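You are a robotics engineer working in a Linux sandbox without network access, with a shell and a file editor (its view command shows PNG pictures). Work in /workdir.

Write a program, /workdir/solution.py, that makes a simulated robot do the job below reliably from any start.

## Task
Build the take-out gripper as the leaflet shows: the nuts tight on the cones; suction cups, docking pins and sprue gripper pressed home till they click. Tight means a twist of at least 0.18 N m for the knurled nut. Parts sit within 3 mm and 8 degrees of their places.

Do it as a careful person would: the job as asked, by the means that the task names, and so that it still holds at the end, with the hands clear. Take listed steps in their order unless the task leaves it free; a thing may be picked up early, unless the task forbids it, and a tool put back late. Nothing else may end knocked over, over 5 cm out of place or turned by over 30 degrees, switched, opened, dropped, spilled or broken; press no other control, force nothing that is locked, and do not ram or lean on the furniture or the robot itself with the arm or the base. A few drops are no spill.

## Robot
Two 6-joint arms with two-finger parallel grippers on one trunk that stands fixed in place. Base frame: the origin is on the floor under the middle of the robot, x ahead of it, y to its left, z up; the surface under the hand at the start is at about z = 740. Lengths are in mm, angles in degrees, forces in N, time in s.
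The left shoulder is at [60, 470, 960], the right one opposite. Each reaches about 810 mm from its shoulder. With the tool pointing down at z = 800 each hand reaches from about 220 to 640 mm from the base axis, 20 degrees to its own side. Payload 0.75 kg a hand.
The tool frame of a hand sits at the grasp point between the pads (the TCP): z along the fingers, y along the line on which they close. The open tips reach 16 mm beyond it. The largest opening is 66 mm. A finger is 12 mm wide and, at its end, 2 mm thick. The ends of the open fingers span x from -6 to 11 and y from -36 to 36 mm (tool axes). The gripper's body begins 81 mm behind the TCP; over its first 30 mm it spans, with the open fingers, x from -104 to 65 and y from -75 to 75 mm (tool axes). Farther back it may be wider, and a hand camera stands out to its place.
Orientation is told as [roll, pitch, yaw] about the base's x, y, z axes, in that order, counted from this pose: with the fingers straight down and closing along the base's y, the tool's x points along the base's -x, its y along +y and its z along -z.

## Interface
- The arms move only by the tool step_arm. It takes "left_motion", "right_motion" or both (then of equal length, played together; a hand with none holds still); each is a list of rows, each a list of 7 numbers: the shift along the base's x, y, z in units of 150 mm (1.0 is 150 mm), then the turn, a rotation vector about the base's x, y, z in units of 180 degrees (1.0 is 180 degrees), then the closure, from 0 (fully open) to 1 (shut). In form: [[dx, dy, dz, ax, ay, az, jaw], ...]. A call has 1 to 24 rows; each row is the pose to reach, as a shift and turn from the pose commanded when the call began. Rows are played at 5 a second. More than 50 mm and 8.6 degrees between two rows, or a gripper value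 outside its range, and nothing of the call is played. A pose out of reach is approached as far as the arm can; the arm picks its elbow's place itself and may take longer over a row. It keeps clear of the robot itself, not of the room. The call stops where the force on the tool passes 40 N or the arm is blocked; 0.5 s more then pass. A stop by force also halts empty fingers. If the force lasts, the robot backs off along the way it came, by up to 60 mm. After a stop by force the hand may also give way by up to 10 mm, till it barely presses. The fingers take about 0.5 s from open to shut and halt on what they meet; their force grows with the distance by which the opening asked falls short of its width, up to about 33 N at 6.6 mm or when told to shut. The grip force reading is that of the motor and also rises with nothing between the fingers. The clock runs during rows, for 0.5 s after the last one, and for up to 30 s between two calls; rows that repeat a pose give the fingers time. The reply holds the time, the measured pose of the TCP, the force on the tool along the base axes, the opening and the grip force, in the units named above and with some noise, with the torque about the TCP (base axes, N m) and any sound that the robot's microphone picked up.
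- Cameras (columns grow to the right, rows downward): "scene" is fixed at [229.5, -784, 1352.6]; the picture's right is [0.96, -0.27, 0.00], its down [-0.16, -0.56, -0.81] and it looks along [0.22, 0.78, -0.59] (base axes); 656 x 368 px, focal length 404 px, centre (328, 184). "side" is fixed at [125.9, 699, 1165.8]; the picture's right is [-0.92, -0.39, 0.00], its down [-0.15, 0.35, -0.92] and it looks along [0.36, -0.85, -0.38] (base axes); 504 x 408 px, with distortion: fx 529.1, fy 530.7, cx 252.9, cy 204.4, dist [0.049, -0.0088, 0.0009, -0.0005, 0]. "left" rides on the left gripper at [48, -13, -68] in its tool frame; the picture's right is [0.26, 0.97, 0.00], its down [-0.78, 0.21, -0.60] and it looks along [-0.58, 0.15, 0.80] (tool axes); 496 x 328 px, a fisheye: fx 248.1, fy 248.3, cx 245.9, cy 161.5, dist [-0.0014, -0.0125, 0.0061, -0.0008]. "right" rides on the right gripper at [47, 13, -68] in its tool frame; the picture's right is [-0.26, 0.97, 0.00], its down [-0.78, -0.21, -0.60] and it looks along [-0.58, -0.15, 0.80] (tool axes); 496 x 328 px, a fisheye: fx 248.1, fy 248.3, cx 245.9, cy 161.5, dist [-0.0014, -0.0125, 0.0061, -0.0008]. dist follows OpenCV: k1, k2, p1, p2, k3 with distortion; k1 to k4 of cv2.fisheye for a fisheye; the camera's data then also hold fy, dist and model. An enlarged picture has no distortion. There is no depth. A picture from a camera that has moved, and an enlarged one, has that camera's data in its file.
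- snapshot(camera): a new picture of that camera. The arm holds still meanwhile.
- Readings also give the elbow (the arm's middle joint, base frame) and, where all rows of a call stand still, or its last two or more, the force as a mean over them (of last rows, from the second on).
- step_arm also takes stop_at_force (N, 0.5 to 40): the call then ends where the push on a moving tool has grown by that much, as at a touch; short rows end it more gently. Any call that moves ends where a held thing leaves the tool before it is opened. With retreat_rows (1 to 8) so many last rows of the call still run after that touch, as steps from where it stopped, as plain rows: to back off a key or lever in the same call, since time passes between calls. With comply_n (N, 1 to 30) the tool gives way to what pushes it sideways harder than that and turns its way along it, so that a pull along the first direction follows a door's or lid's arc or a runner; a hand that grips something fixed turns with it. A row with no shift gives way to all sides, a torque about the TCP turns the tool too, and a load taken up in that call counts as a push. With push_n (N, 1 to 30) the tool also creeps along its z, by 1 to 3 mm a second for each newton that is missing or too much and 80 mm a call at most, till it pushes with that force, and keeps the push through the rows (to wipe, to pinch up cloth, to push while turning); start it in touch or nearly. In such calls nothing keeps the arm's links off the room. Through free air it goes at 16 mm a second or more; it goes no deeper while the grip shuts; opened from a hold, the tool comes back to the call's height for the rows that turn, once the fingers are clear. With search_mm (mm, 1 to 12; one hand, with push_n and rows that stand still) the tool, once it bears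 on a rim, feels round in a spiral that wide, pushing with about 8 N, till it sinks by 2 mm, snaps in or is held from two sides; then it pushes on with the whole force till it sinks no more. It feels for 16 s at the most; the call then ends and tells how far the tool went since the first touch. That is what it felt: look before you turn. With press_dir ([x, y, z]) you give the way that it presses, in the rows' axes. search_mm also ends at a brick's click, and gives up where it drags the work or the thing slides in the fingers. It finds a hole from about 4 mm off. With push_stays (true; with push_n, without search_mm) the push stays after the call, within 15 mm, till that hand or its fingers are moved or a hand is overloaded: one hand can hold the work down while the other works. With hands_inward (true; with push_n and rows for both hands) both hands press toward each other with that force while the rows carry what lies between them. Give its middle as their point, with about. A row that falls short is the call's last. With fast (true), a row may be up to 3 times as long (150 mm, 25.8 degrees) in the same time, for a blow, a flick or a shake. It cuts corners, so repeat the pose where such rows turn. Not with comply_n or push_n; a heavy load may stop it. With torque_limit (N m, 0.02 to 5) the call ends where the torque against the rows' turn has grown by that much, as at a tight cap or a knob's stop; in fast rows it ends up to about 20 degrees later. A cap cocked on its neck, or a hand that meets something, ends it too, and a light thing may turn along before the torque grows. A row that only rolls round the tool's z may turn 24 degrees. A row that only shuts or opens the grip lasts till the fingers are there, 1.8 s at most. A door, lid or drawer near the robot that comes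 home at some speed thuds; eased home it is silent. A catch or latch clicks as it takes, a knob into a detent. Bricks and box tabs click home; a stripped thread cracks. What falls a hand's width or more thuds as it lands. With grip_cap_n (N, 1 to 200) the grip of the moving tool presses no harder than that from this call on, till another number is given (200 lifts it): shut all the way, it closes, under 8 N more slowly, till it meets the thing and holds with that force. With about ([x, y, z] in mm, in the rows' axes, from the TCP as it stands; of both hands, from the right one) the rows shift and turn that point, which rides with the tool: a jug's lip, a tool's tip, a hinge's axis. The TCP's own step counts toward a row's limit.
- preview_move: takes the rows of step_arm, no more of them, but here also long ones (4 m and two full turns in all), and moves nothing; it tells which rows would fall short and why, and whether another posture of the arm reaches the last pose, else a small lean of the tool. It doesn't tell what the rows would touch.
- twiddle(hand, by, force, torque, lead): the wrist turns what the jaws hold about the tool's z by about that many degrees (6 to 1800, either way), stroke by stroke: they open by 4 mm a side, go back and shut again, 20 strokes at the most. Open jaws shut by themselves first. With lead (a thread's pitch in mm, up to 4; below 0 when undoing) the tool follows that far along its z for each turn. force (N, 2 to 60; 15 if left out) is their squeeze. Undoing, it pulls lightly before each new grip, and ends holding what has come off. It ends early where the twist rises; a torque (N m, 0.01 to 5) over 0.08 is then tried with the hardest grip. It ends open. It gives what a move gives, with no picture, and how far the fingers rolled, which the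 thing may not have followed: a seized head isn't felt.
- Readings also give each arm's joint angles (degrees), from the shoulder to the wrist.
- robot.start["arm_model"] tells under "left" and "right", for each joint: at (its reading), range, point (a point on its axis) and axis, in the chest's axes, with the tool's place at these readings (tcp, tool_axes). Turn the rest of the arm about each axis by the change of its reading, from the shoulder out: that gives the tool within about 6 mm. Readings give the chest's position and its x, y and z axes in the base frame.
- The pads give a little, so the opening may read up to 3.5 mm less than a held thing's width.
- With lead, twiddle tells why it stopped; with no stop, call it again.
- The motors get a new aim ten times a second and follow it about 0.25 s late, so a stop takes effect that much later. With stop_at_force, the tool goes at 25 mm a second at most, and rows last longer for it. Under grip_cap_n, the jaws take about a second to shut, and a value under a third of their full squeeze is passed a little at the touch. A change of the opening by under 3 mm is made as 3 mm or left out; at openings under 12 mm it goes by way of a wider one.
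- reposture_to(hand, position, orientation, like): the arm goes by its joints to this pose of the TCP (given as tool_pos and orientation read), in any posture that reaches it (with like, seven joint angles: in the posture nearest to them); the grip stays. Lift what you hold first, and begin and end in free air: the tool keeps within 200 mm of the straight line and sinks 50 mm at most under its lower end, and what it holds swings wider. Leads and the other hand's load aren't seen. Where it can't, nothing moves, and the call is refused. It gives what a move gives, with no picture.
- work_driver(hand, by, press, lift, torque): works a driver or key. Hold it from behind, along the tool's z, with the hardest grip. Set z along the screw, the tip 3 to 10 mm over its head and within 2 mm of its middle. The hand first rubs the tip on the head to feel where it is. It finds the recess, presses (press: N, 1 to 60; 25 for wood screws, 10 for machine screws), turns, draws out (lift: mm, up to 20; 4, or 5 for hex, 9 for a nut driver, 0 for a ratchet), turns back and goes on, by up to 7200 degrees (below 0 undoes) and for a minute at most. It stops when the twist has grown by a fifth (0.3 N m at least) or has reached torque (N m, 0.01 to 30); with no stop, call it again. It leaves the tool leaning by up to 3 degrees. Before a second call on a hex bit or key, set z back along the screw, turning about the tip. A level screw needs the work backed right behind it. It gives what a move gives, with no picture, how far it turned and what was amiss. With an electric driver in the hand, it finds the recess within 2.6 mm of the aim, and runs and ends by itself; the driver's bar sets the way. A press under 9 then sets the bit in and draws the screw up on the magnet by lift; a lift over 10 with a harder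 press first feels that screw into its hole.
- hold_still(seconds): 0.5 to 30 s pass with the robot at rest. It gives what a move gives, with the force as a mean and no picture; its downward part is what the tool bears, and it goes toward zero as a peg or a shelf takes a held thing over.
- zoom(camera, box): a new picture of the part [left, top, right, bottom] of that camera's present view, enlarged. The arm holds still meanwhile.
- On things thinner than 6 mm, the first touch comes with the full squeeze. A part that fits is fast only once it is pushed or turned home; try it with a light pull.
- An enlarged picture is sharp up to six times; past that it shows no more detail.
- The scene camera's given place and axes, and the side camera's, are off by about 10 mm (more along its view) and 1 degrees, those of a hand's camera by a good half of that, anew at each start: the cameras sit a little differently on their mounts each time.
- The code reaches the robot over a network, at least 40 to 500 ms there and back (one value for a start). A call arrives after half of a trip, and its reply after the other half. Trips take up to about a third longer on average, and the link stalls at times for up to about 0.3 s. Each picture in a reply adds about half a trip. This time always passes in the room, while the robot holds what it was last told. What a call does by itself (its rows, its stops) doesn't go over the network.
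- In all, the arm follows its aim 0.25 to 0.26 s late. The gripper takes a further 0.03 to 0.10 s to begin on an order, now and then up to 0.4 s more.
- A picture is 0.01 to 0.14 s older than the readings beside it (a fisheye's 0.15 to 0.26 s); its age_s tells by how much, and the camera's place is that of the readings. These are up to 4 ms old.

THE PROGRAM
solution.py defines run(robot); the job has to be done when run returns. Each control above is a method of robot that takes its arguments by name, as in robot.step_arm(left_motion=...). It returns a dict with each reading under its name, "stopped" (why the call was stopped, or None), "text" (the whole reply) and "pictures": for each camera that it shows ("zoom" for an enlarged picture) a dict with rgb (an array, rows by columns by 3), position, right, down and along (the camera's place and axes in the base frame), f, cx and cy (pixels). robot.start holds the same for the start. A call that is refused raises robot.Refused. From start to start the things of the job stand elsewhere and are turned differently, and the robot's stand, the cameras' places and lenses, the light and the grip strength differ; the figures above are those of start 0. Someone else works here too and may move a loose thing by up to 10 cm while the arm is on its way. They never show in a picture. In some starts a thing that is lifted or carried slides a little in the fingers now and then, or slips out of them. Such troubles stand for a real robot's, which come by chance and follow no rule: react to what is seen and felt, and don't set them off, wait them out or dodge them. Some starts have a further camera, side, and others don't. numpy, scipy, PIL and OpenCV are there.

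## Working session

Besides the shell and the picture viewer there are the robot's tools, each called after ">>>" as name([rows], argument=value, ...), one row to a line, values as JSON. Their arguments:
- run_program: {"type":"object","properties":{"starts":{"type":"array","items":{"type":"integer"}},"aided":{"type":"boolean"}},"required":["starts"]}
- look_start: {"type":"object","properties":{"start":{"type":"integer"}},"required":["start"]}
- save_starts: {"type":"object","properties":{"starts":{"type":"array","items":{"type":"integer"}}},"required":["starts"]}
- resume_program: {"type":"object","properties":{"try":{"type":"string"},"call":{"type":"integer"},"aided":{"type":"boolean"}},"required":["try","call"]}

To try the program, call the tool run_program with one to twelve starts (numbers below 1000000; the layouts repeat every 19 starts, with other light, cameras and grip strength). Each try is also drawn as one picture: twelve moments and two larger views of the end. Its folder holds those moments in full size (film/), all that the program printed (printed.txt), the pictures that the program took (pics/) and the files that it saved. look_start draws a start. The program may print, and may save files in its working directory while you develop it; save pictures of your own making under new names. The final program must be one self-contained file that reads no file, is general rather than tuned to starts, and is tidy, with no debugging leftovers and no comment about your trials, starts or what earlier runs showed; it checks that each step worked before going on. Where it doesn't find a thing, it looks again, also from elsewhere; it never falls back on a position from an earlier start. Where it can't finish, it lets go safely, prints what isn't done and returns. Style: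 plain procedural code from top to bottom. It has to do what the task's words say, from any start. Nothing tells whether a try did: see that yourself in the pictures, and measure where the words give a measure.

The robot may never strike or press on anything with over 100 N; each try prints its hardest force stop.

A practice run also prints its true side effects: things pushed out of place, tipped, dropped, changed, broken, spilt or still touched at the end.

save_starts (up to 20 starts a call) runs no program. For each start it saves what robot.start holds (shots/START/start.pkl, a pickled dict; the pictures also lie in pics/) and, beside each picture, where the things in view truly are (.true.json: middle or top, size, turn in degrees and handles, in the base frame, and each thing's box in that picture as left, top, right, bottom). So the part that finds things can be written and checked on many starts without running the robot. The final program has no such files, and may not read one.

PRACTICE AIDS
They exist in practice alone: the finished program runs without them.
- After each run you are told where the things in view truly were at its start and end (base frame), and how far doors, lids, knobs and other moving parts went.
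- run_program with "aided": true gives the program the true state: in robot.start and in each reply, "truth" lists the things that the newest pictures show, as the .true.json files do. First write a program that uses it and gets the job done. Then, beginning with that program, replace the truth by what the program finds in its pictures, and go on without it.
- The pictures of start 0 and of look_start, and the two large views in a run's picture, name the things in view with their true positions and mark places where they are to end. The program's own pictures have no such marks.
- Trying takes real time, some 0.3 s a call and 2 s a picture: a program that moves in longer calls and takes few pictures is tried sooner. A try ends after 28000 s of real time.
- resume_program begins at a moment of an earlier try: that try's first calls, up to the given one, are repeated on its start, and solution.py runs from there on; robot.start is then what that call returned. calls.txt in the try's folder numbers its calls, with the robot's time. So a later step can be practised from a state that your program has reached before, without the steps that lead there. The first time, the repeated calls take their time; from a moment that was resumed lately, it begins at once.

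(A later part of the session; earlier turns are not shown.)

```bash
cd /workdir; ls; wc -l src/*.py; cat build.py; cat src/dev.py
```

```text
aims.py
build.py
cups.py
det.pkl
dot.py
ed1.py
ed10.py
ed2.py
ed3.py
ed4.py
ed5.py
ed5b.py
ed6.py
ed7.py
ed8.py
ed9.py
fr.py
hard.py
hard2.py
hard3.py
hist.py
ih.py
ih2.pkl
ih2.py
ih3.py
ih4.pkl
ih4.py
ins.py
jw.pkl
jw.py
jw2.py
jw3.py
lay.py
lg.sh
lib.py
mont.py
off.py
old
p0.py
path.py
path2.py
pics
runs
seg.sh
shots
shp.py
sim0.py
sim1.py
sim2.py
sim3.py
sim4.py
sim5.py
sim6.py
solution.py
src
start0
sub.py
summ.py
t1.py
t10.py
t11.py
t2.py
t3.py
t4.py
t5.py
t6.py
t7.py
t8.py
t9.py
v
x.py
   387 src/a.py
   271 src/b.py
   360 src/b2.py
   179 src/c.py
   298 src/d.py
    74 src/dev.py
   528 src/e.py
   137 src/f.py
    20 src/x1.py
    35 src/x2.py
    34 src/x3.py
    13 src/x4.py
    84 src/xlib.py
  2420 total
import sys,zlib,base64
parts=[a for a in sys.argv[1:] if not a.endswith('.pkl')]
s=''.join(open(f'/workdir/src/{p}.py').read() for p in parts)
for a in sys.argv[1:]:
    if a.endswith('.pkl'): s+='\nBLOB=%r\n'%base64.b64encode(zlib.compress(open(a,'rb').read()))
open('/workdir/solution.py','w').write(s)

# ---- development only
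import pickle, time, sys
from traceback import format_exc
np.set_printoptions(precision=1, suppress=True, linewidth=250)
LOG = []
LOGFILE = []
class Spy:
    def __init__(s, robot):
        s.robot, s.start, s.Refused, s.n, s.truth = robot, robot.start, robot.Refused, 0, robot.start.get('truth')
        s.txt = open('texts.txt', 'w'); LOGFILE.append(open('log.txt', 'w'))
    def __getattr__(s, name):
        def call(**kw):
            r = getattr(s.robot, name)(**kw); s.n += 1
            if r.get('truth') is not None: s.truth = r['truth']
            if name == 'zoom' and kw['camera'] in HANDS:
                pic = dict(r['pictures']['zoom']); pic['rgb'] = cv2.imencode('.jpg', pic['rgb'], [1, 95])[1]
                LOG.append(dict(n=s.n, hand=kw['camera'], picture=pic, truth=r.get('truth'), state=pickle.dumps({k: v for k, v in state().items() if k != 'sightings'})))
            short = {k: (v if 'motion' not in k else (len(v), np.round(v[-1], 3).tolist())) for k, v in kw.items()}
            lines = [l for l in r['text'].split('\n') if not l.startswith(('left_', 'right_', 'chest', 'time_s', 'left joints', 'right joints'))]
            s.txt.write(f"{s.n} t={r.get('time_s')} {name} {short} stopped={r.get('stopped')} gap={r.get('left_finger_gap')},{r.get('right_finger_gap')} | {' / '.join(lines)[:400]}\n"); s.txt.flush()
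            heard = [l for l in lines if l.startswith('heard') or 'out of reach' in l]
            if heard or r.get('stopped'): log('   !!', heard, r.get('stopped'))
            return r
        return call
def log(*a):
    if LOGFILE: print(f"{W.robot.n:4d} {W.reply.get('time_s', 0):6.0f}", ' '.join(str(x) for x in a).replace('np.float64', '').replace('np.int64', '').replace('array', '').replace('np.float32', ''), file=LOGFILE[0], flush=True)
def state(): return {k: v for k, v in vars(W).items() if k not in ('robot', 'reply')}
def checkpoint(name):
    pickle.dump((W.robot.n, state()), open(f'cp_{name}.pkl', 'wb')); log('CHECKPOINT', name)
def restore(robot, blob):
    import base64, zlib
    n, st = pickle.loads(zlib.decompress(base64.b64decode(blob))); vars(W).update(st); W.robot = robot; robot.n = n; W.reply = robot.start
DRIVES = []
def dump(): pickle.dump(LOG, open('log.pkl', 'wb')); pickle.dump(DRIVES, open('drives.pkl', 'wb'))
def say(tag, hand, goal=None):
    p, R = true_pose(hand)
    log('  ', tag, 'err', None if goal is None else p - goal, 'F', np.array(W.reply[hand + '_contact_force']), 'Tz', W.reply[hand + '_ft_torque'][2], 'gap', W.arm[hand].gap)
def truth(part):
    T = [t for t in (W.robot.truth or []) if part.kind in t['name']]
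    if not T: return ''
    t = min(T, key=lambda t: norm(np.array(t['centre'][:2]) - middle_point(part)[:2])); return 'TRUE', t['centre'], t['yaw'], t['tilt']
def shot(X, half=60):
    cam = 'side' if 'side' in W.cams else 'scene'; p = W.cams[cam]
    d = np.array(X) + 15 * UP - p['position']; z = d @ p['along']
    u, v = p['cx'] + p['f'] * d @ p['right'] / z, p['cy'] + p['f'] * d @ p['down'] / z; w = half * p['f'] / z
    H, Wd = p['shape']
    if SHOTS and 0 < u < Wd and 0 < v < H: W.robot.zoom(camera=cam, box=[float(x) for x in (max(0, u - w), max(0, v - w), min(Wd, u + w), min(H, v + w))]); log('   shot', cam)
SHOTS = True
def keep_cams(robot):
    W.cams = {k: dict({a: b for a, b in p.items() if a != 'rgb'}, shape=p['rgb'].shape[:2]) for k, p in robot.start['pictures'].items()}
def drawfit(view, edges, k=1, im=None):
    if im is None: im = cv2.resize(view.rgb[..., ::-1].astype(np.uint8), None, fx=k, fy=k, interpolation=cv2.INTER_CUBIC)
    for uv, i in zip(edges.uv, edges.good): cv2.circle(im, tuple(((uv + .5) * k - .5).round().astype(int)), 1, (0, 255, 0) if i else (255, 0, 255), -1)
    return im
DROPS = {"sprue": 1, "cup": 2, "pin": 1}
def DROP(hand, hover):
    kind = W.arm[hand].held.kind
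    if DROPS.get(kind, 0) <= 0 or getattr(W.arm[hand].held, 'dropped', 0) or abs(W.arm[hand].grip.R[2, 2]) < 0.75: return False
    if not hasattr(W, 'drops'): W.drops = dict(DROPS)
    if W.drops[kind] <= 0: return False
    W.drops[kind] -= 1
    rng = np.random.default_rng(int(W.reply['time_s']))
    p, R = true_pose(hand); u = rng.uniform(0.0, 0.6); goal = p + (hover[0] - p) * u; goal[2] = max(p[2], hover[0][2])
    goal = within_reach(hand, goal, R)
    for t in (25, -25, 15, -15, 0):
        R2 = R @ about_y(rad(t)); g2 = within_reach(hand, goal + 10 * UP, R2)
        if reachable(hand, g2, R2) and clearance(placed(moving_points(hand), g2, R2), [W.arm[hand].held]) > 10:
            R = R2; travel(hand, g2, R); break
    log('DROP', kind, W.arm[hand].held.foot)
    order_opening(hand, 50); glide(hand, true_pose(hand)[0] + 30 * np.r_[unit((hover[0] - p)[:2]), 0.2], R, step=8, rest=3)
    forget(W.arm[hand].held); W.arm[hand].held = None
    return True
ONLY = ("sprue", "cup", "pin")
```

```bash
cd /workdir; cat src/a.py
```

```text
"""Builds the take-out gripper: cones, knurled nuts, sprue gripper, suction cups, docking pins.

Lengths are in mm and angles in radians.  Poses are true poses in the base frame: the arms'
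readings are corrected by a model that is fitted to pictures of the base plate as the work goes on.
"""
from types import SimpleNamespace

import cv2
import numpy as np
from scipy.optimize import linear_sum_assignment
from scipy.spatial.transform import Rotation

rad = np.radians
UP = np.array([0.0, 0.0, 1.0])
HANDS = ("left", "right")

# The arms.
SHOULDER = {"left": np.array([60.0, 470.0, 960.0]), "right": np.array([60.0, -470.0, 960.0])}
UPPER_ARM, FOREARM, HAND_LENGTH, ELBOW_BEND = 305.94, 300.0, 199.7, np.arctan2(60, 300)
REACH, UTMOST_REACH = 593.0, 599.0
JOINT_LOW = rad([-170, -95, 15, -150, 12, -168])
JOINT_HIGH = rad([170, 70, 170, 150, 118, 168])
PLAY = rad([0.25, 0.70, 0.48, 0.25, 0.22, 0.35])      # how far friction lets each joint trail its command
DEAD_BAND = rad([0.025, 0.025, 0.03, 0.08, 0.06, 0.15])
STIFFNESS = np.array([90.0, 260.0, 230.0, 25.0, 80.0, 10.0])      # N m per radian
WRIST = np.array([0, 0, 0, 1, 1, 0])      # the joints that swing the tool
FULL_OPENING = 66.0

# Spread of the error model: joint offsets, sag, camera mount (shift, turn), shoulder shift.
ARM_SPREAD = np.r_[[rad(2.5)] * 6, [rad(0.1)] * 2, [6.0] * 3, [rad(0.7)] * 3, [3.0] * 3]

W = SimpleNamespace()       # all that is known about the robot and the work


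class Trouble(Exception):
    """A step did not work."""


# ---------------------------------------------------------------- geometry

def unit(v):
    return v / np.maximum(np.linalg.norm(v, axis=-1, keepdims=True), 1e-9)


def norm(v):
    return float(np.linalg.norm(v))


def turn(vector):
    return cv2.Rodrigues(np.asarray(vector, float))[0]


def turn_vector(R):
    return Rotation.from_matrix(R).as_rotvec()


def about_z(a):
    c, s = np.cos(a), np.sin(a)
    return np.array([[c, -s, 0], [s, c, 0], [0, 0, 1.0]])


def about_y(a):
    c, s = np.cos(a), np.sin(a)
    return np.array([[c, 0, s], [0, 1.0, 0], [-s, 0, c]])


def wrap(a, period=2 * np.pi):
    return (a + period / 2) % period - period / 2


def bearing(hand, p):
    """Compass direction of a point as seen from a shoulder."""
    return np.arctan2(p[1] - SHOULDER[hand][1], p[0] - SHOULDER[hand][0])


def attitude(heading, tilt, flip=0):
    """Tool axes with the fingers leaning by tilt toward heading and closing along a level line."""
    return about_z(heading) @ about_y(np.pi - tilt) @ about_z(np.pi * flip)


# ---------------------------------------------------------------- kinematics

def chain(hand, q):
    """Tool pose, and the axis and a point of every joint."""
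    R1 = about_z(q[0])
    R3 = R1 @ about_y(q[1] + q[2])
    R4 = R3 @ about_z(q[3])
    R = R4 @ about_y(q[4]) @ about_z(q[5])
    shoulder = SHOULDER[hand]
    elbow = shoulder + UPPER_ARM * (R1 @ about_y(q[1] + ELBOW_BEND))[:, 2]
    wrist = elbow + FOREARM * R3[:, 2]
    axes = np.array([UP, R1[:, 1], R1[:, 1], R3[:, 2], R4[:, 1], R[:, 2]])
    return wrist + HAND_LENGTH * R[:, 2], R, axes, np.array([shoulder, shoulder, elbow, wrist, wrist, wrist])


def forward(hand, q):
    return chain(hand, q)[:2]


def stretch(hand, p, R):
    """The distance from shoulder to wrist.  This and what follows take single poses or stacks of them."""
    return np.linalg.norm(p - HAND_LENGTH * R[..., 2] - SHOULDER[hand], axis=-1)


def inverse(hand, p, R):
    x, y, z = (p - HAND_LENGTH * R[..., 2] - SHOULDER[hand]).T
    d = np.minimum(stretch(hand, p, R), UPPER_ARM + FOREARM - 1e-3)
    heading, slope = np.arctan2(y, x), np.arctan2(np.hypot(x, y), z)
    spare = UPPER_ARM ** 2 - FOREARM ** 2
    upper = slope - np.arccos(np.clip((d * d + spare) / (2 * UPPER_ARM * d), -1, 1))
    lower = slope + np.arccos(np.clip((d * d - spare) / (2 * FOREARM * d), -1, 1))
    c, s, cl, sl = np.cos(heading), np.sin(heading), np.cos(lower), np.sin(lower)
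    M = np.einsum("ij...,...jk->ik...", [[c * cl, s * cl, -sl], [-s, c, 0 * c], [c * sl, s * sl, cl]], R)
    return np.array([heading, upper - ELBOW_BEND, lower - upper + ELBOW_BEND, np.arctan2(M[1, 2], M[0, 2]),
                     np.arccos(np.clip(M[2, 2], -1, 1)), np.arctan2(M[2, 1], -M[2, 0])]).T


def weight_torques(q):
    """Rough torque of the arm's own weight on shoulder and elbow, N m."""
    q = q.T
    upper, lower = q[1] + ELBOW_BEND, q[1] + q[2]
    hand = np.sin(lower) * np.cos(q[4]) + np.cos(lower) * np.sin(q[4]) * np.cos(q[3])
    elbow = 4.3 * np.sin(lower) + 0.9 * hand
    return np.array([6.9 * np.sin(upper) + elbow, elbow]).T


def joint_errors(hand, q):
    model = W.arm[hand].model
    error = model[:6] + 0 * q
    error[..., 1:3] += model[6:8] * weight_torques(q)
    return error


def joints_for(hand, p, R):
    """The readings at which the tool truly has this pose."""
    q = inverse(hand, p - W.arm[hand].model[14:17], R)
    return q - joint_errors(hand, q)


def reachable(hand, p, R, reach=REACH):
    q = joints_for(hand, p, R)
    return (stretch(hand, p - W.arm[hand].model[14:17], R) < reach) & ((q > JOINT_LOW) & (q < JOINT_HIGH)).all(-1)


def true_pose(hand, q=None):
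    q = W.arm[hand].q if q is None else q
    p, R = forward(hand, q + joint_errors(hand, q))
    return p + W.arm[hand].model[14:17], R


def true_camera(hand, q):
    arm = W.arm[hand]
    p, R = true_pose(hand, q)
    return p + R @ (arm.mount_p + arm.model[8:11]), R @ turn(arm.model[11:14]) @ arm.mount_R


# ---------------------------------------------------------------- moving

def call(control, **arguments):
    try:
        return getattr(W.robot, control)(**arguments)
    except W.robot.Refused as refusal:
        raise Trouble(f"{control} was refused: {refusal}")


def read_pose(reply, hand):
    R = Rotation.from_euler("xyz", reply[hand + "_orientation"], degrees=True).as_matrix()
    return np.array(reply[hand + "_tool_pos"], float), R @ np.diag([-1.0, 1.0, -1.0])


def note_reply(reply):
    W.reply = reply
    for hand in HANDS:
        arm = W.arm[hand]
        arm.q = inverse(hand, *read_pose(reply, hand))
        arm.gap = reply[hand + "_finger_gap"]
        if arm.held:
            p, R = true_pose(hand)
            arm.held.foot, arm.held.R = p + R @ arm.grip.foot, R @ arm.grip.R
    W.clicked = W.clicked or any(line.startswith("heard") and "snap" in line for line in reply.get("text", "").split("\n"))


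def rows_along(hand, commands, fast):
    """Poses along a line of joint commands, close enough together to be rows."""
    poses = []
    for q0, q1 in zip(commands, commands[1:]):
        for n in range(1, 200):
            part = [forward(hand, q0 + (q1 - q0) * k / n) for k in range(n + 1)]
            if all(norm(a[0] - b[0]) < 46 and np.trace(a[1] @ b[1].T) > 1 + 2 * np.cos(rad(24 if fast else 8.3))
                   for a, b in zip(part, part[1:])):
                break
        poses += part[1:]
    return poses


def play_poses(hand, poses, origin, **options):
    arm = W.arm[hand]
    rows = [[float(x) for x in (*((p - origin[0]) / 150), *(turn_vector(R @ origin[1].T) / np.pi), arm.jaw)]
            for p, R in poses]
    note_reply(call("step_arm", **{hand + "_motion": rows}, **{name: value for name, value in options.items() if value}))
    return W.reply


def learn_friction(arm, before, way):
    """Each joint rests at its command less a bias and, against the way it came, its play; track both."""
    swept = np.abs(arm.q - before)
    arm.doubt[:, 0, 0] += (0.015 * swept[:3].sum() + rad(0.03)) ** 2
    arm.doubt[:, 1, 1] += rad(0.015) ** 2
    lag = arm.command - arm.q
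    for j in range(6):
        h = np.array([1.0, way[j]])
        surprise = lag[j] - h @ arm.friction[j]
        if way[j] and (swept[j] > rad(0.1) or surprise * way[j] > rad(0.15)):
            noise = rad(0.2 if swept[j] > rad(4) else 0.09) ** 2
            gain = arm.doubt[j] @ h / (h @ arm.doubt[j] @ h + noise)
            arm.friction[j] += gain * surprise
            arm.doubt[j] -= np.outer(gain, h @ arm.doubt[j])
    arm.friction[:, 1] = np.clip(arm.friction[:, 1], 0.4 * PLAY, 2 * PLAY)


def resync(arm):
    """After a stop the commanded pose is the measured one."""
    arm.command, arm.push = arm.q.copy(), 0.0
    arm.doubt[:, 0, 0] += rad(0.45) ** 2


def give_under_push(hand, q):
    """How far the joints give for each newton with which the tool pushes straight down."""
    p, _, axes, pivots = chain(hand, q)
    return -np.cross(axes, p - pivots)[:, 2] / 1000 / STIFFNESS


def play_commands(hand, commands, rest, **options):
    """Send the joints' commands along a line, and hold the last for so many rows more."""
    arm = W.arm[hand]
    poses = rows_along(hand, [arm.command] + commands, options.get("fast"))
    poses += poses[-1:] * rest
    origin = forward(hand, arm.command)
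    for first in range(0, len(poses), 24):
        reply = play_poses(hand, poses[first:first + 24], origin, **options)
        if reply["stopped"] or "out of reach" in reply["text"]:
            resync(arm)
            raise Trouble(f"the {hand} hand was stopped: {reply['stopped'] or 'out of reach'}")
        origin = poses[first:first + 24][-1]
    arm.command = commands[-1]


def drive(hand, path, rest=0, free=True, push=0.0, **options):
    """Take the joints' readings along a path, leading each joint by its friction and by a downward push."""
    arm = W.arm[hand]
    before, q, way, commands = arm.q, arm.q, np.zeros(6), []
    plain = arm.command - arm.push * give_under_push(hand, arm.q)
    for target, force in zip(path, np.linspace(arm.push, push, len(path) + 1)[1:]):
        moving = np.abs(target - q) > DEAD_BAND
        way, q = np.where(moving, np.sign(target - q), way), np.where(moving, target, q)
        plain = np.where(moving, q + arm.friction[:, 0] + way * arm.friction[:, 1], plain)
        commands.append(plain + force * give_under_push(hand, q))
    play_commands(hand, commands, rest, **options)
    arm.push = push
    DRIVES.append((W.robot.n, hand, before, np.array(commands), path[-1], arm.q, way, free, push, arm.friction.copy(), rest, bool(arm.held)))  #D
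    if free:
        learn_friction(arm, before, way)


def straight(hand, p, R, step=25.0):
    """Joint readings along the straight line from where the tool is to a pose."""
    p0, R0 = true_pose(hand)
    swing = turn_vector(R @ R0.T)
    n = int(max(norm(p - p0) / step, norm(swing) / rad(6))) + 1
    return [joints_for(hand, p0 + (p - p0) * k / n, turn(swing * k / n) @ R0) for k in range(1, n + 1)]


def glide(hand, p, R, step=25.0, **options):
    drive(hand, straight(hand, p, R, step), **options)


def settle(hand, p, R, tolerance=0.5, tries=4):
    """Correct the tool's pose till it is within the tolerance."""
    for _ in range(tries):
        here, axes = true_pose(hand)
        if norm(here - p) < tolerance and norm(turn_vector(axes @ R.T)) < rad(0.8):
            break
        drive(hand, [joints_for(hand, p, R)], rest=1)


def tool_point(hand, point):
    p, R = true_pose(hand)
    return p + R @ point


def levers(hand, point):
    """How a point of the tool moves with each joint."""
    q = W.arm[hand].q
    p, R, axes, pivots = chain(hand, q + joint_errors(hand, q))
    return np.cross(axes, p + R @ point - pivots).T


def fine_step(hand, point, shift):
    """Turns of shoulder and wrist that shift a point of the tool; friction holds the other joints still."""
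    J = levers(hand, point) * (0, 1, 0, 1, 1, 0)
    return np.linalg.solve(J.T @ J + 100 * np.eye(6), J.T @ shift)


def nudge(hand, point, shift, push=0.0):
    """Shift a point of the tool a little, and add to its downward push; the shoulder never turns back."""
    arm, step = W.arm[hand], fine_step(hand, point, shift)
    step[1] = max(step[1], 0.0)
    play_commands(hand, [arm.command + step + push * give_under_push(hand, arm.q)], 2 if push else 1)


def creep(hand, point, goal, stride=4.0, force=5.0):
    """Lower a point of the tool to a goal step by step; False if something holds it up with about this force."""
    behind = 0.0
    for _ in range(25):
        miss = goal - tool_point(hand, point)
        if miss[2] > -0.7:
            break
        drop = min(-miss[2] + 0.3, stride)
        nudge(hand, point, np.r_[0.7 * miss[:2], -drop])
        sunk = goal[2] - miss[2] - tool_point(hand, point)[2]
        log('      creep', miss, '%.1f' % sunk, np.degrees(W.arm[hand].command - W.arm[hand].q) * 10)  #D
        behind = 0.0 if sunk > 0.6 * drop else behind + drop - sunk
        if behind * 1000 * STIFFNESS[1] / levers(hand, point)[2, 1] ** 2 > force:
            return False
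    return True


def steer(hand, point, goal, tolerance):
    """Turn the wrist till a point of the tool is over a goal; it sticks and jumps, so this may take a few tries."""
    for _ in range(6):
        miss = goal - tool_point(hand, point)
        log('      steer', miss)  #D
        if norm(miss[:2]) < tolerance or miss[2] > -1.0:
            return
        nudge(hand, point, miss * (0.8, 0.8, 0))


def stir(hand, point, goal, radius, drop):
    """Swing a point of the tool once round a small circle about a goal while its command sinks."""
    miss = goal - tool_point(hand, point)
    centre = W.arm[hand].command + fine_step(hand, point, np.r_[0.7 * miss[:2], -drop])
    ring = [centre + WRIST * fine_step(hand, point, shift) for shift in circle(0 * UP, radius, 8)[0]]
    play_commands(hand, ring + ring[:1] + [centre], 1)


def relax(hand):
    """Command the joints to where they are, so that the tool presses on nothing."""
    arm = W.arm[hand]
    arm.push = 0.0
    play_commands(hand, [arm.q + arm.friction[:, 0]], 1)


def order_opening(hand, opening):
    """The fingers go to this opening during the next move."""
    W.arm[hand].jaw = float(np.clip(1 - opening / FULL_OPENING, 0, 1))


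def set_opening(hand, opening):
    order_opening(hand, opening)
    pose = forward(hand, W.arm[hand].command)
    if play_poses(hand, [pose] * 3, pose)["stopped"]:
        resync(W.arm[hand])


def take_over(hand):
    """Make the pose that the arm is commanded to hold equal to the one that it reports."""
    arm = W.arm[hand]
    p, R = forward(hand, arm.q)
    angles = Rotation.from_matrix(R @ np.diag([-1.0, 1.0, -1.0])).as_euler("xyz", degrees=True)
    arm.command = arm.q.copy()
    note_reply(call("reposture_to", hand=hand, position=p.tolist(), orientation=angles.tolist(),
                    like=W.reply[hand + "_joint angles"]))


def begin(robot):
    W.robot, W.arm, W.sightings, W.parts, W.places, W.clicked = robot, {}, [], [], list_places(), False
    W.last_seen, W.vain_searches = {}, 0
    W.plate, W.leaflet = np.array([455.0, 0.0, PLATE_Z, 0.0]), np.array([800.0, 0.0, 0.0])
    for hand in HANDS:
        p, R = read_pose(robot.start, hand)
        picture = robot.start["pictures"][hand]
        W.arm[hand] = SimpleNamespace(model=np.zeros(len(ARM_SPREAD)), command=inverse(hand, p, R), push=0.0, jaw=0.0,
                                      held=None, grip=None, at_place=None, failures=0,
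                                      friction=np.column_stack([0 * PLAY, PLAY]),
                                      doubt=np.array([np.diag([rad(0.5), 0.25 * play]) ** 2 for play in PLAY]),
                                      mount_p=R.T @ (picture["position"] - p), mount_R=R.T @ picture_axes(picture))
    note_reply(robot.start)
```

```bash
cd /workdir; cat src/b.py
```

```text
# ---------------------------------------------------------------- pictures

WIDE = (70.0, 0.0, 420.0, 250.0)

# The base plate, measured from the middle of its top face.
TABLE_Z, PLATE_Z = 740.0, 790.0
PLATE_HALF = np.array([67.5, 120.0])
STUDS = [np.array([x, y, 0.0]) for x in (42.0, -42.0) for y in (43.5, -43.5)]
STUD_HEIGHT, TIP_FOOT, TIP_RADIUS = 56.25, 42.0, 3.45
HOLES, HOLE_RADIUS = [np.array([0.0, y, 0.0]) for y in (-100.0, 0.0, 100.0)], 5.25
PLATE_SPREAD = np.array([100.0, 100.0, 2.0, rad(4)])


def picture_axes(picture):
    U, _, V = np.linalg.svd(np.column_stack([picture["right"], picture["down"], picture["along"]]))
    return U @ V


def ramp(x, low, high):
    return np.clip((x - low) / (high - low), 0, 1).astype(np.float32)


def table_colour(rgb):
    x = rgb[::4, ::4].reshape(-1, 3) + 1.0
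    u, v = np.log(x[:, 0] / x[:, 1]), np.log(x[:, 1] / x[:, 2])
    brown = (u > 0.12) & (u < 0.55) & (v > 0.12) & (v < 0.55) & (x[:, 0] > 50)
    return np.median(x[brown], 0) if brown.sum() > 150 else np.array([160.0, 120.0, 88.0])


def make_view(hand, picture):
    """A picture with its camera's pose and, for each material, how much every pixel looks like it."""
    arm = W.arm[hand]
    R = picture_axes(picture) @ arm.mount_R.T
    q = inverse(hand, picture["position"] - R @ arm.mount_p, R)
    rgb = picture["rgb"].astype(np.float32)
    table = table_colour(rgb)
    soft = cv2.GaussianBlur(rgb, (0, 0), 0.8) + 6
    u = np.log(soft[..., 0] / soft[..., 1]) - np.log(table[0] / table[1])
    v = np.log(soft[..., 1] / soft[..., 2]) - np.log(table[1] / table[2])
    light = soft.mean(2) / table.mean()
    looks = {"plate": ramp(u + v, 0, -0.55) * ramp(light, 0.35, 0.75) * ramp(u + v, -1.15, -0.9),
             "gold": ramp(v, -0.15, 0.45) * ramp(u, 0.35, 0.15) * ramp(u, -0.4, -0.25),
             "white": ramp(u + v, -0.05, -0.4) * ramp(light, 0.4, 0.75) * ramp(u + v, -1.0, -0.75),
             "red": ramp(u, 0.1, 0.6) * ramp(v, 0.35, 0.15),
             "blue": ramp(u, -0.3, -0.75) * ramp(v, -0.35, -0.6),
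             "green": ramp(u, -0.3, -0.75) * ramp(v, -0.25, -0.05),
             "table": ramp(np.hypot(u, v), 0.3, 0.18),
             "any": np.full(u.shape, 0.6, np.float32)}
    black = (light < 0.45) & (np.abs(u + 0.22) < 0.25) & (np.abs(v + 0.25) < 0.25)
    fingers = cv2.morphologyEx(black.astype(np.uint8), cv2.MORPH_OPEN, np.ones((13, 13)))
    p, R = true_camera(hand, q)
    return SimpleNamespace(hand=hand, q=q, p=p, R=R, f=picture["f"], rgb=rgb, looks=looks, light=light, hidden=None,
                           centre=np.array([picture["cx"], picture["cy"]]) - 0.5, picture=picture,
                           free=cv2.dilate(fingers, np.ones((7, 7))) == 0)


def look(hand):
    return make_view(hand, call("zoom", camera=hand, box=list(WIDE))["pictures"]["zoom"])


def project(view, X):
    d = (X - view.p) @ view.R
    return d[..., :2] / np.maximum(d[..., 2:], 1.0) * view.f + view.centre, d[..., 2]


def in_picture(view, uv, depth, border=3):
    height, width = view.light.shape
    return (depth > 20) & (uv > border).all(-1) & (uv < [width - 1 - border, height - 1 - border]).all(-1)


def sample(image, uv):
    uv = uv.astype(np.float32)
    return cv2.remap(image, uv[..., 0], uv[..., 1], cv2.INTER_LINEAR, borderMode=cv2.BORDER_REPLICATE)


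def step_down(F):
    return (F[:, 2:-14] + F[:, 4:-12] + F[:, 6:-10] - F[:, 10:-6] - F[:, 12:-4] - F[:, 14:-2]) / 3


def find_edges(view, uv, normal, material, reach, fringe):
    """How far along its normal the edge of the material lies from each point, and how clear it is.

    A shiny part mirrors its surroundings in a fringe of so many pixels; there any sharp edge counts.
    """
    t = np.arange(-reach - 4 - fringe, reach + 4.01, 0.5)
    points = uv[:, None] + normal[:, None] * t[None, :, None]
    F = np.zeros(points.shape[:2], np.float32)
    for name in set(material):
        F[material == name] = sample(view.looks[name], points[material == name])
    drop, t = step_down(F), t[8:-8]
    if fringe:
        colour = np.log(sample(view.rgb, points) + 12)
        sharp = np.linalg.norm(colour[:, 5:-11] + colour[:, 7:-9] - colour[:, 9:-7] - colour[:, 11:-5], axis=2)
        behind = np.max([np.roll(F, k, 1) for k in range(2 * fringe + 1)], 0)[:, 6:-10]
        drop = 0.4 * np.maximum(drop, 0) + 0.6 * np.tanh(sharp / 0.5) * behind * (1 - 0.6 * F[:, 14:-2])
        drop, t = drop[:, 2 * fringe:], t[2 * fringe:]
    best = np.argmax(drop * (1 - 0.4 * (t / reach) ** 2), 1)
    near = np.arange(-3, 3.01, 0.5)
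    C = sample(view.rgb, uv[:, None] + normal[:, None] * (t[best][:, None] + near)[..., None])
    contrast = unit(C[:, :3].mean(1) - C[:, -3:].mean(1))
    weight = np.maximum(-np.einsum("ntc,nc->nt", np.diff(C, axis=1), contrast), 0) ** 2 + 1e-6
    return t[best] + (weight * (near[1:] - 0.25)).sum(1) / weight.sum(1), drop[np.arange(len(uv)), best]


def measure_edges(view, X, tangent, outward, material, reach, fringe=0):
    """Compare the edges of a model with the picture; the Jacobian is that of a shift of each point."""
    uv, depth = project(view, X)
    seen = in_picture(view, uv, depth)
    seen[seen] = view.free[uv[seen, 1].astype(int), uv[seen, 0].astype(int)]
    if seen.sum() < 8:
        return None
    X, uv, depth = X[seen], uv[seen], depth[seen]
    normal = unit(project(view, X + 0.1 * tangent[seen])[0] - uv)[:, ::-1] * [1, -1]
    normal *= np.sign(((project(view, X + 0.1 * outward[seen])[0] - uv) * normal).sum(1))[:, None]
    offset, strength = find_edges(view, uv, normal, material[seen], reach, fringe)
    J = np.column_stack([normal, -((uv - view.centre) * normal).sum(1) / view.f]) * (view.f / depth)[:, None]
    return SimpleNamespace(X=X, uv=uv, offset=offset, strength=strength, J=J @ view.R.T)


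def robust_step(edges, J, reach, prior, so_far):
    """One step of a fit to edges, of which some may be false."""
    step, spread = np.zeros(J.shape[1]), max(0.6, reach / 4)
    for k in range(8):
        miss = (edges.offset - J @ step) / (spread * (3 if k < 2 else 1))
        weight = ramp(edges.strength, 0.08, 0.28) / (1 + miss ** 2) ** 2 / spread ** 2
        edges.information = J.T @ (J * weight[:, None])
        step = np.linalg.solve(edges.information + prior, J.T @ (weight * edges.offset) - prior @ so_far)
    edges.good = (np.abs(edges.offset - J @ step) < 1.2) & (edges.strength > 0.15)
    return step


def circle(centre, radius, n, R=np.eye(3)):
    a = np.arange(n) * 2 * np.pi / n
    outward = np.outer(np.cos(a), R[:, 0]) + np.outer(np.sin(a), R[:, 1])
    return centre + radius * outward, np.cross(R[:, 2], outward), outward


def frustum_outline(eye, foot, R, z0, r0, z1, r1, n=24):
    """Points, tangents and outward directions along the outline of a frustum."""
    axis, slope, pieces = R[:, 2], (r0 - r1) / (z1 - z0), []
    for z, r, sign in ((z0, r0, -1), (z1, r1, 1)):
        X, tangent, outward = circle(foot + z * axis, r, n, R)
        face_seen = (eye - X) @ axis * sign > 0
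        rim = face_seen != (((eye - X) * (outward + slope * axis)).sum(1) > 0)
        pieces.append((X[rim], tangent[rim], np.where(face_seen[rim, None], outward[rim], sign * axis)))
    e = (eye - foot - z0 * axis) @ R
    cosine = (r0 - slope * e[2]) / max(np.hypot(e[0], e[1]), 1e-6)
    if abs(cosine) < 0.97:
        m = max(1, int((z1 - z0) / 1.5))
        for sign in (1, -1):
            a = np.arctan2(e[1], e[0]) + sign * np.arccos(cosine)
            outward = R @ [np.cos(a), np.sin(a), 0]
            low, high = foot + z0 * axis + r0 * outward, foot + z1 * axis + r1 * outward
            pieces.append((low + np.outer((np.arange(m) + 0.5) / m, high - low),
                           np.tile(unit(high - low), (m, 1)), np.tile(outward, (m, 1))))
    return [np.vstack(x) for x in zip(*pieces)]


# ---------------------------------------------------------------- the plate, and the arms' errors

def on_plate(point):
    return W.plate[:3] + about_z(W.plate[3]) @ point


def plate_edges(eye):
    """The plate's rim, its holes and the brass tips of its studs."""
    R, pieces = about_z(W.plate[3]), []
    corners = [on_plate(np.r_[PLATE_HALF * s, 0]) for s in ((1, 1), (-1, 1), (-1, -1), (1, -1))]
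    for a, b in zip(corners, corners[1:] + corners[:1]):
        m, along = int(norm(b - a) / 4), unit(b - a)
        pieces.append((a + np.outer((np.arange(m) + 0.5) / m, b - a), np.tile(along, (m, 1)),
                       np.tile(np.cross(along, UP), (m, 1)), ["plate"] * m))
    for hole in HOLES:
        X, tangent, outward = circle(on_plate(hole), HOLE_RADIUS, 16)
        pieces.append((X, tangent, -outward, ["plate"] * 16))
    for stud in STUDS:
        foot, top = on_plate(stud), STUD_HEIGHT - 2
        X, tangent, outward = frustum_outline(eye, foot, R, TIP_FOOT + 1, TIP_RADIUS, top, TIP_RADIUS)
        keep = np.abs(tangent[:, 2]) > 0.5
        pieces.append((X[keep], tangent[keep], outward[keep], ["gold"] * keep.sum()))
        X, tangent, outward = frustum_outline(eye, foot, R, top, TIP_RADIUS, STUD_HEIGHT, TIP_RADIUS - 1.2, 16)
        keep = ((eye - X) * (X - foot))[:, :2].sum(1) < 0
        pieces.append((X[keep], tangent[keep], outward[keep], ["gold"] * keep.sum()))
    return [np.concatenate(x) for x in zip(*pieces)]


def fit_camera(view, reaches, shift, swing):
    """The view with its camera moved so that the plate falls on its picture."""
    fitted, x = SimpleNamespace(**vars(view)), np.zeros(6)
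    prior = np.diag([shift ** -2] * 3 + [swing ** -2] * 3)
    for reach in reaches:
        edges = measure_edges(fitted, *plate_edges(fitted.p), reach)
        if edges is None:
            return None
        x += robust_step(edges, -np.column_stack([edges.J, np.cross(edges.X - fitted.p, edges.J)]), reach, prior, x)
        fitted.p, fitted.R = view.p + x[:3], turn(x[3:]) @ view.R
    fitted.edges = edges
    return fitted


def search_plate(view, span):
    """Look for the plate's shape in a top view of the picture, then fit the camera to it."""
    def grid(half_x, half_y):
        return np.meshgrid(np.arange(-half_x, half_x + 1, 2.5), np.arange(-half_y, half_y + 1, 2.5), indexing="ij")

    gx, gy = grid(100 + span, 150 + span)
    uv, depth = project(view, W.plate[:3] + np.stack([gx, gy, 0 * gx], -1))
    top = sample((view.looks["plate"] * 2 - 1) * view.free, uv) * in_picture(view, uv, depth)
    tx, ty = grid(100, 150)
    guesses = []
    for yaw in rad([-8, -4, 0, 4, 8]):
        for scale in (0.9, 1.0, 1.1):
            local = np.stack([tx, ty, 0 * tx], -1) @ about_z(yaw + W.plate[3]) / scale
            outside = (np.abs(local[..., :2]) - PLATE_HALF).max(-1)
            shape = np.select([outside < -18, outside < 0, outside < 18], [0.3, 1.0, -1.0]) / scale ** 2
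            score = cv2.matchTemplate(top.astype(np.float32), shape.astype(np.float32), cv2.TM_CCORR)
            i, j = np.unravel_index(score.argmax(), score.shape)
            guesses.append((score[i, j], i * 2.5 - span, j * 2.5 - span, yaw, scale))
    fits = []
    for _, dx, dy, yaw, scale in sorted(guesses, reverse=True)[:4]:
        moved = SimpleNamespace(**vars(view))
        moved.p = W.plate[:3] + about_z(-yaw) @ (view.p - W.plate[:3] - [dx, dy, 0]) / scale
        moved.R = about_z(-yaw) @ view.R
        fits.append(fit_camera(moved, (20, 14, 9, 6, 4, 3, 2), 30.0, rad(6)))
    return max(filter(None, fits), key=lambda fit: fit.edges.good.sum(), default=None)


def fit_models():
    """Fit both arms' error models and the plate's place to all sightings of the plate."""
    n = len(ARM_SPREAD)
    spread = np.r_[ARM_SPREAD, ARM_SPREAD, PLATE_SPREAD]
    for sweep in range(4):
        x = np.r_[W.arm["left"].model, W.arm["right"].model, W.plate]
        H = np.diag(spread ** -2)
        g = H @ (np.r_[np.zeros(2 * n), W.plate[:2], PLATE_Z, 0] - x)
        for seen in W.sightings:
            p, R = true_camera(seen.hand, seen.q)
            _, tool, axes, points = chain(seen.hand, seen.q + joint_errors(seen.hand, seen.q))
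            joints = np.vstack([np.cross(axes, p - points).T, axes.T])
            zero, first = np.zeros((3, 3)), HANDS.index(seen.hand) * n
            J = np.zeros((6, 2 * n + 4))
            J[:, first:first + n] = np.hstack([joints, joints[:, 1:3] * weight_torques(seen.q),
                                               np.block([[tool, zero, np.eye(3)], [zero, tool, zero]])])
            J[:3, -4:-1] = -np.eye(3)
            J[:, -1] = -np.r_[np.cross(UP, p - W.plate[:3]), UP]
            seen.miss = np.r_[on_plate(seen.p) - p, turn_vector(about_z(W.plate[3]) @ seen.R @ R.T)]
            weight = seen.weight / (1 + seen.miss @ seen.weight @ seen.miss / 25) ** (0.5 if sweep else 0)
            H, g = H + J.T @ weight @ J, g + J.T @ weight @ seen.miss
        x += np.linalg.solve(H, g)
        W.arm["left"].model, W.arm["right"].model, W.plate = x[:n], x[n:2 * n], x[2 * n:]
    W.covariance = np.linalg.inv(H)


def sight_plate(view, span=0):
    """Use the plate in a picture to improve the error model; gives the camera as fitted, or None."""
    clear = without(view, parts_off_their_feet(view))
    fitted = search_plate(clear, span) if span else fit_camera(clear, (7, 5, 3, 2), 4.0, rad(1.5))
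    if fitted is None or fitted.edges.good.sum() < max(60, 0.4 * len(fitted.edges.good)):
        log('   no plate', fitted and (fitted.edges.good.sum(), len(fitted.edges.good)))  #D
        return None
    own = np.linalg.inv(fitted.edges.information + 1e-6 * np.eye(6)) * 4
    back = about_z(-W.plate[3])
    seen = SimpleNamespace(hand=view.hand, q=view.q, p=back @ (fitted.p - W.plate[:3]), R=back @ fitted.R,
                           weight=np.linalg.inv(own + np.diag([0.3 ** 2] * 3 + [rad(0.08) ** 2] * 3)))
    W.sightings.append(seen)
    fit_models()
    view.p, view.R = true_camera(view.hand, view.q)
    log('   plate', fitted.edges.good.sum(), len(fitted.edges.good), seen.miss[:3], np.degrees(seen.miss[3:]))  #D
    return seen
```

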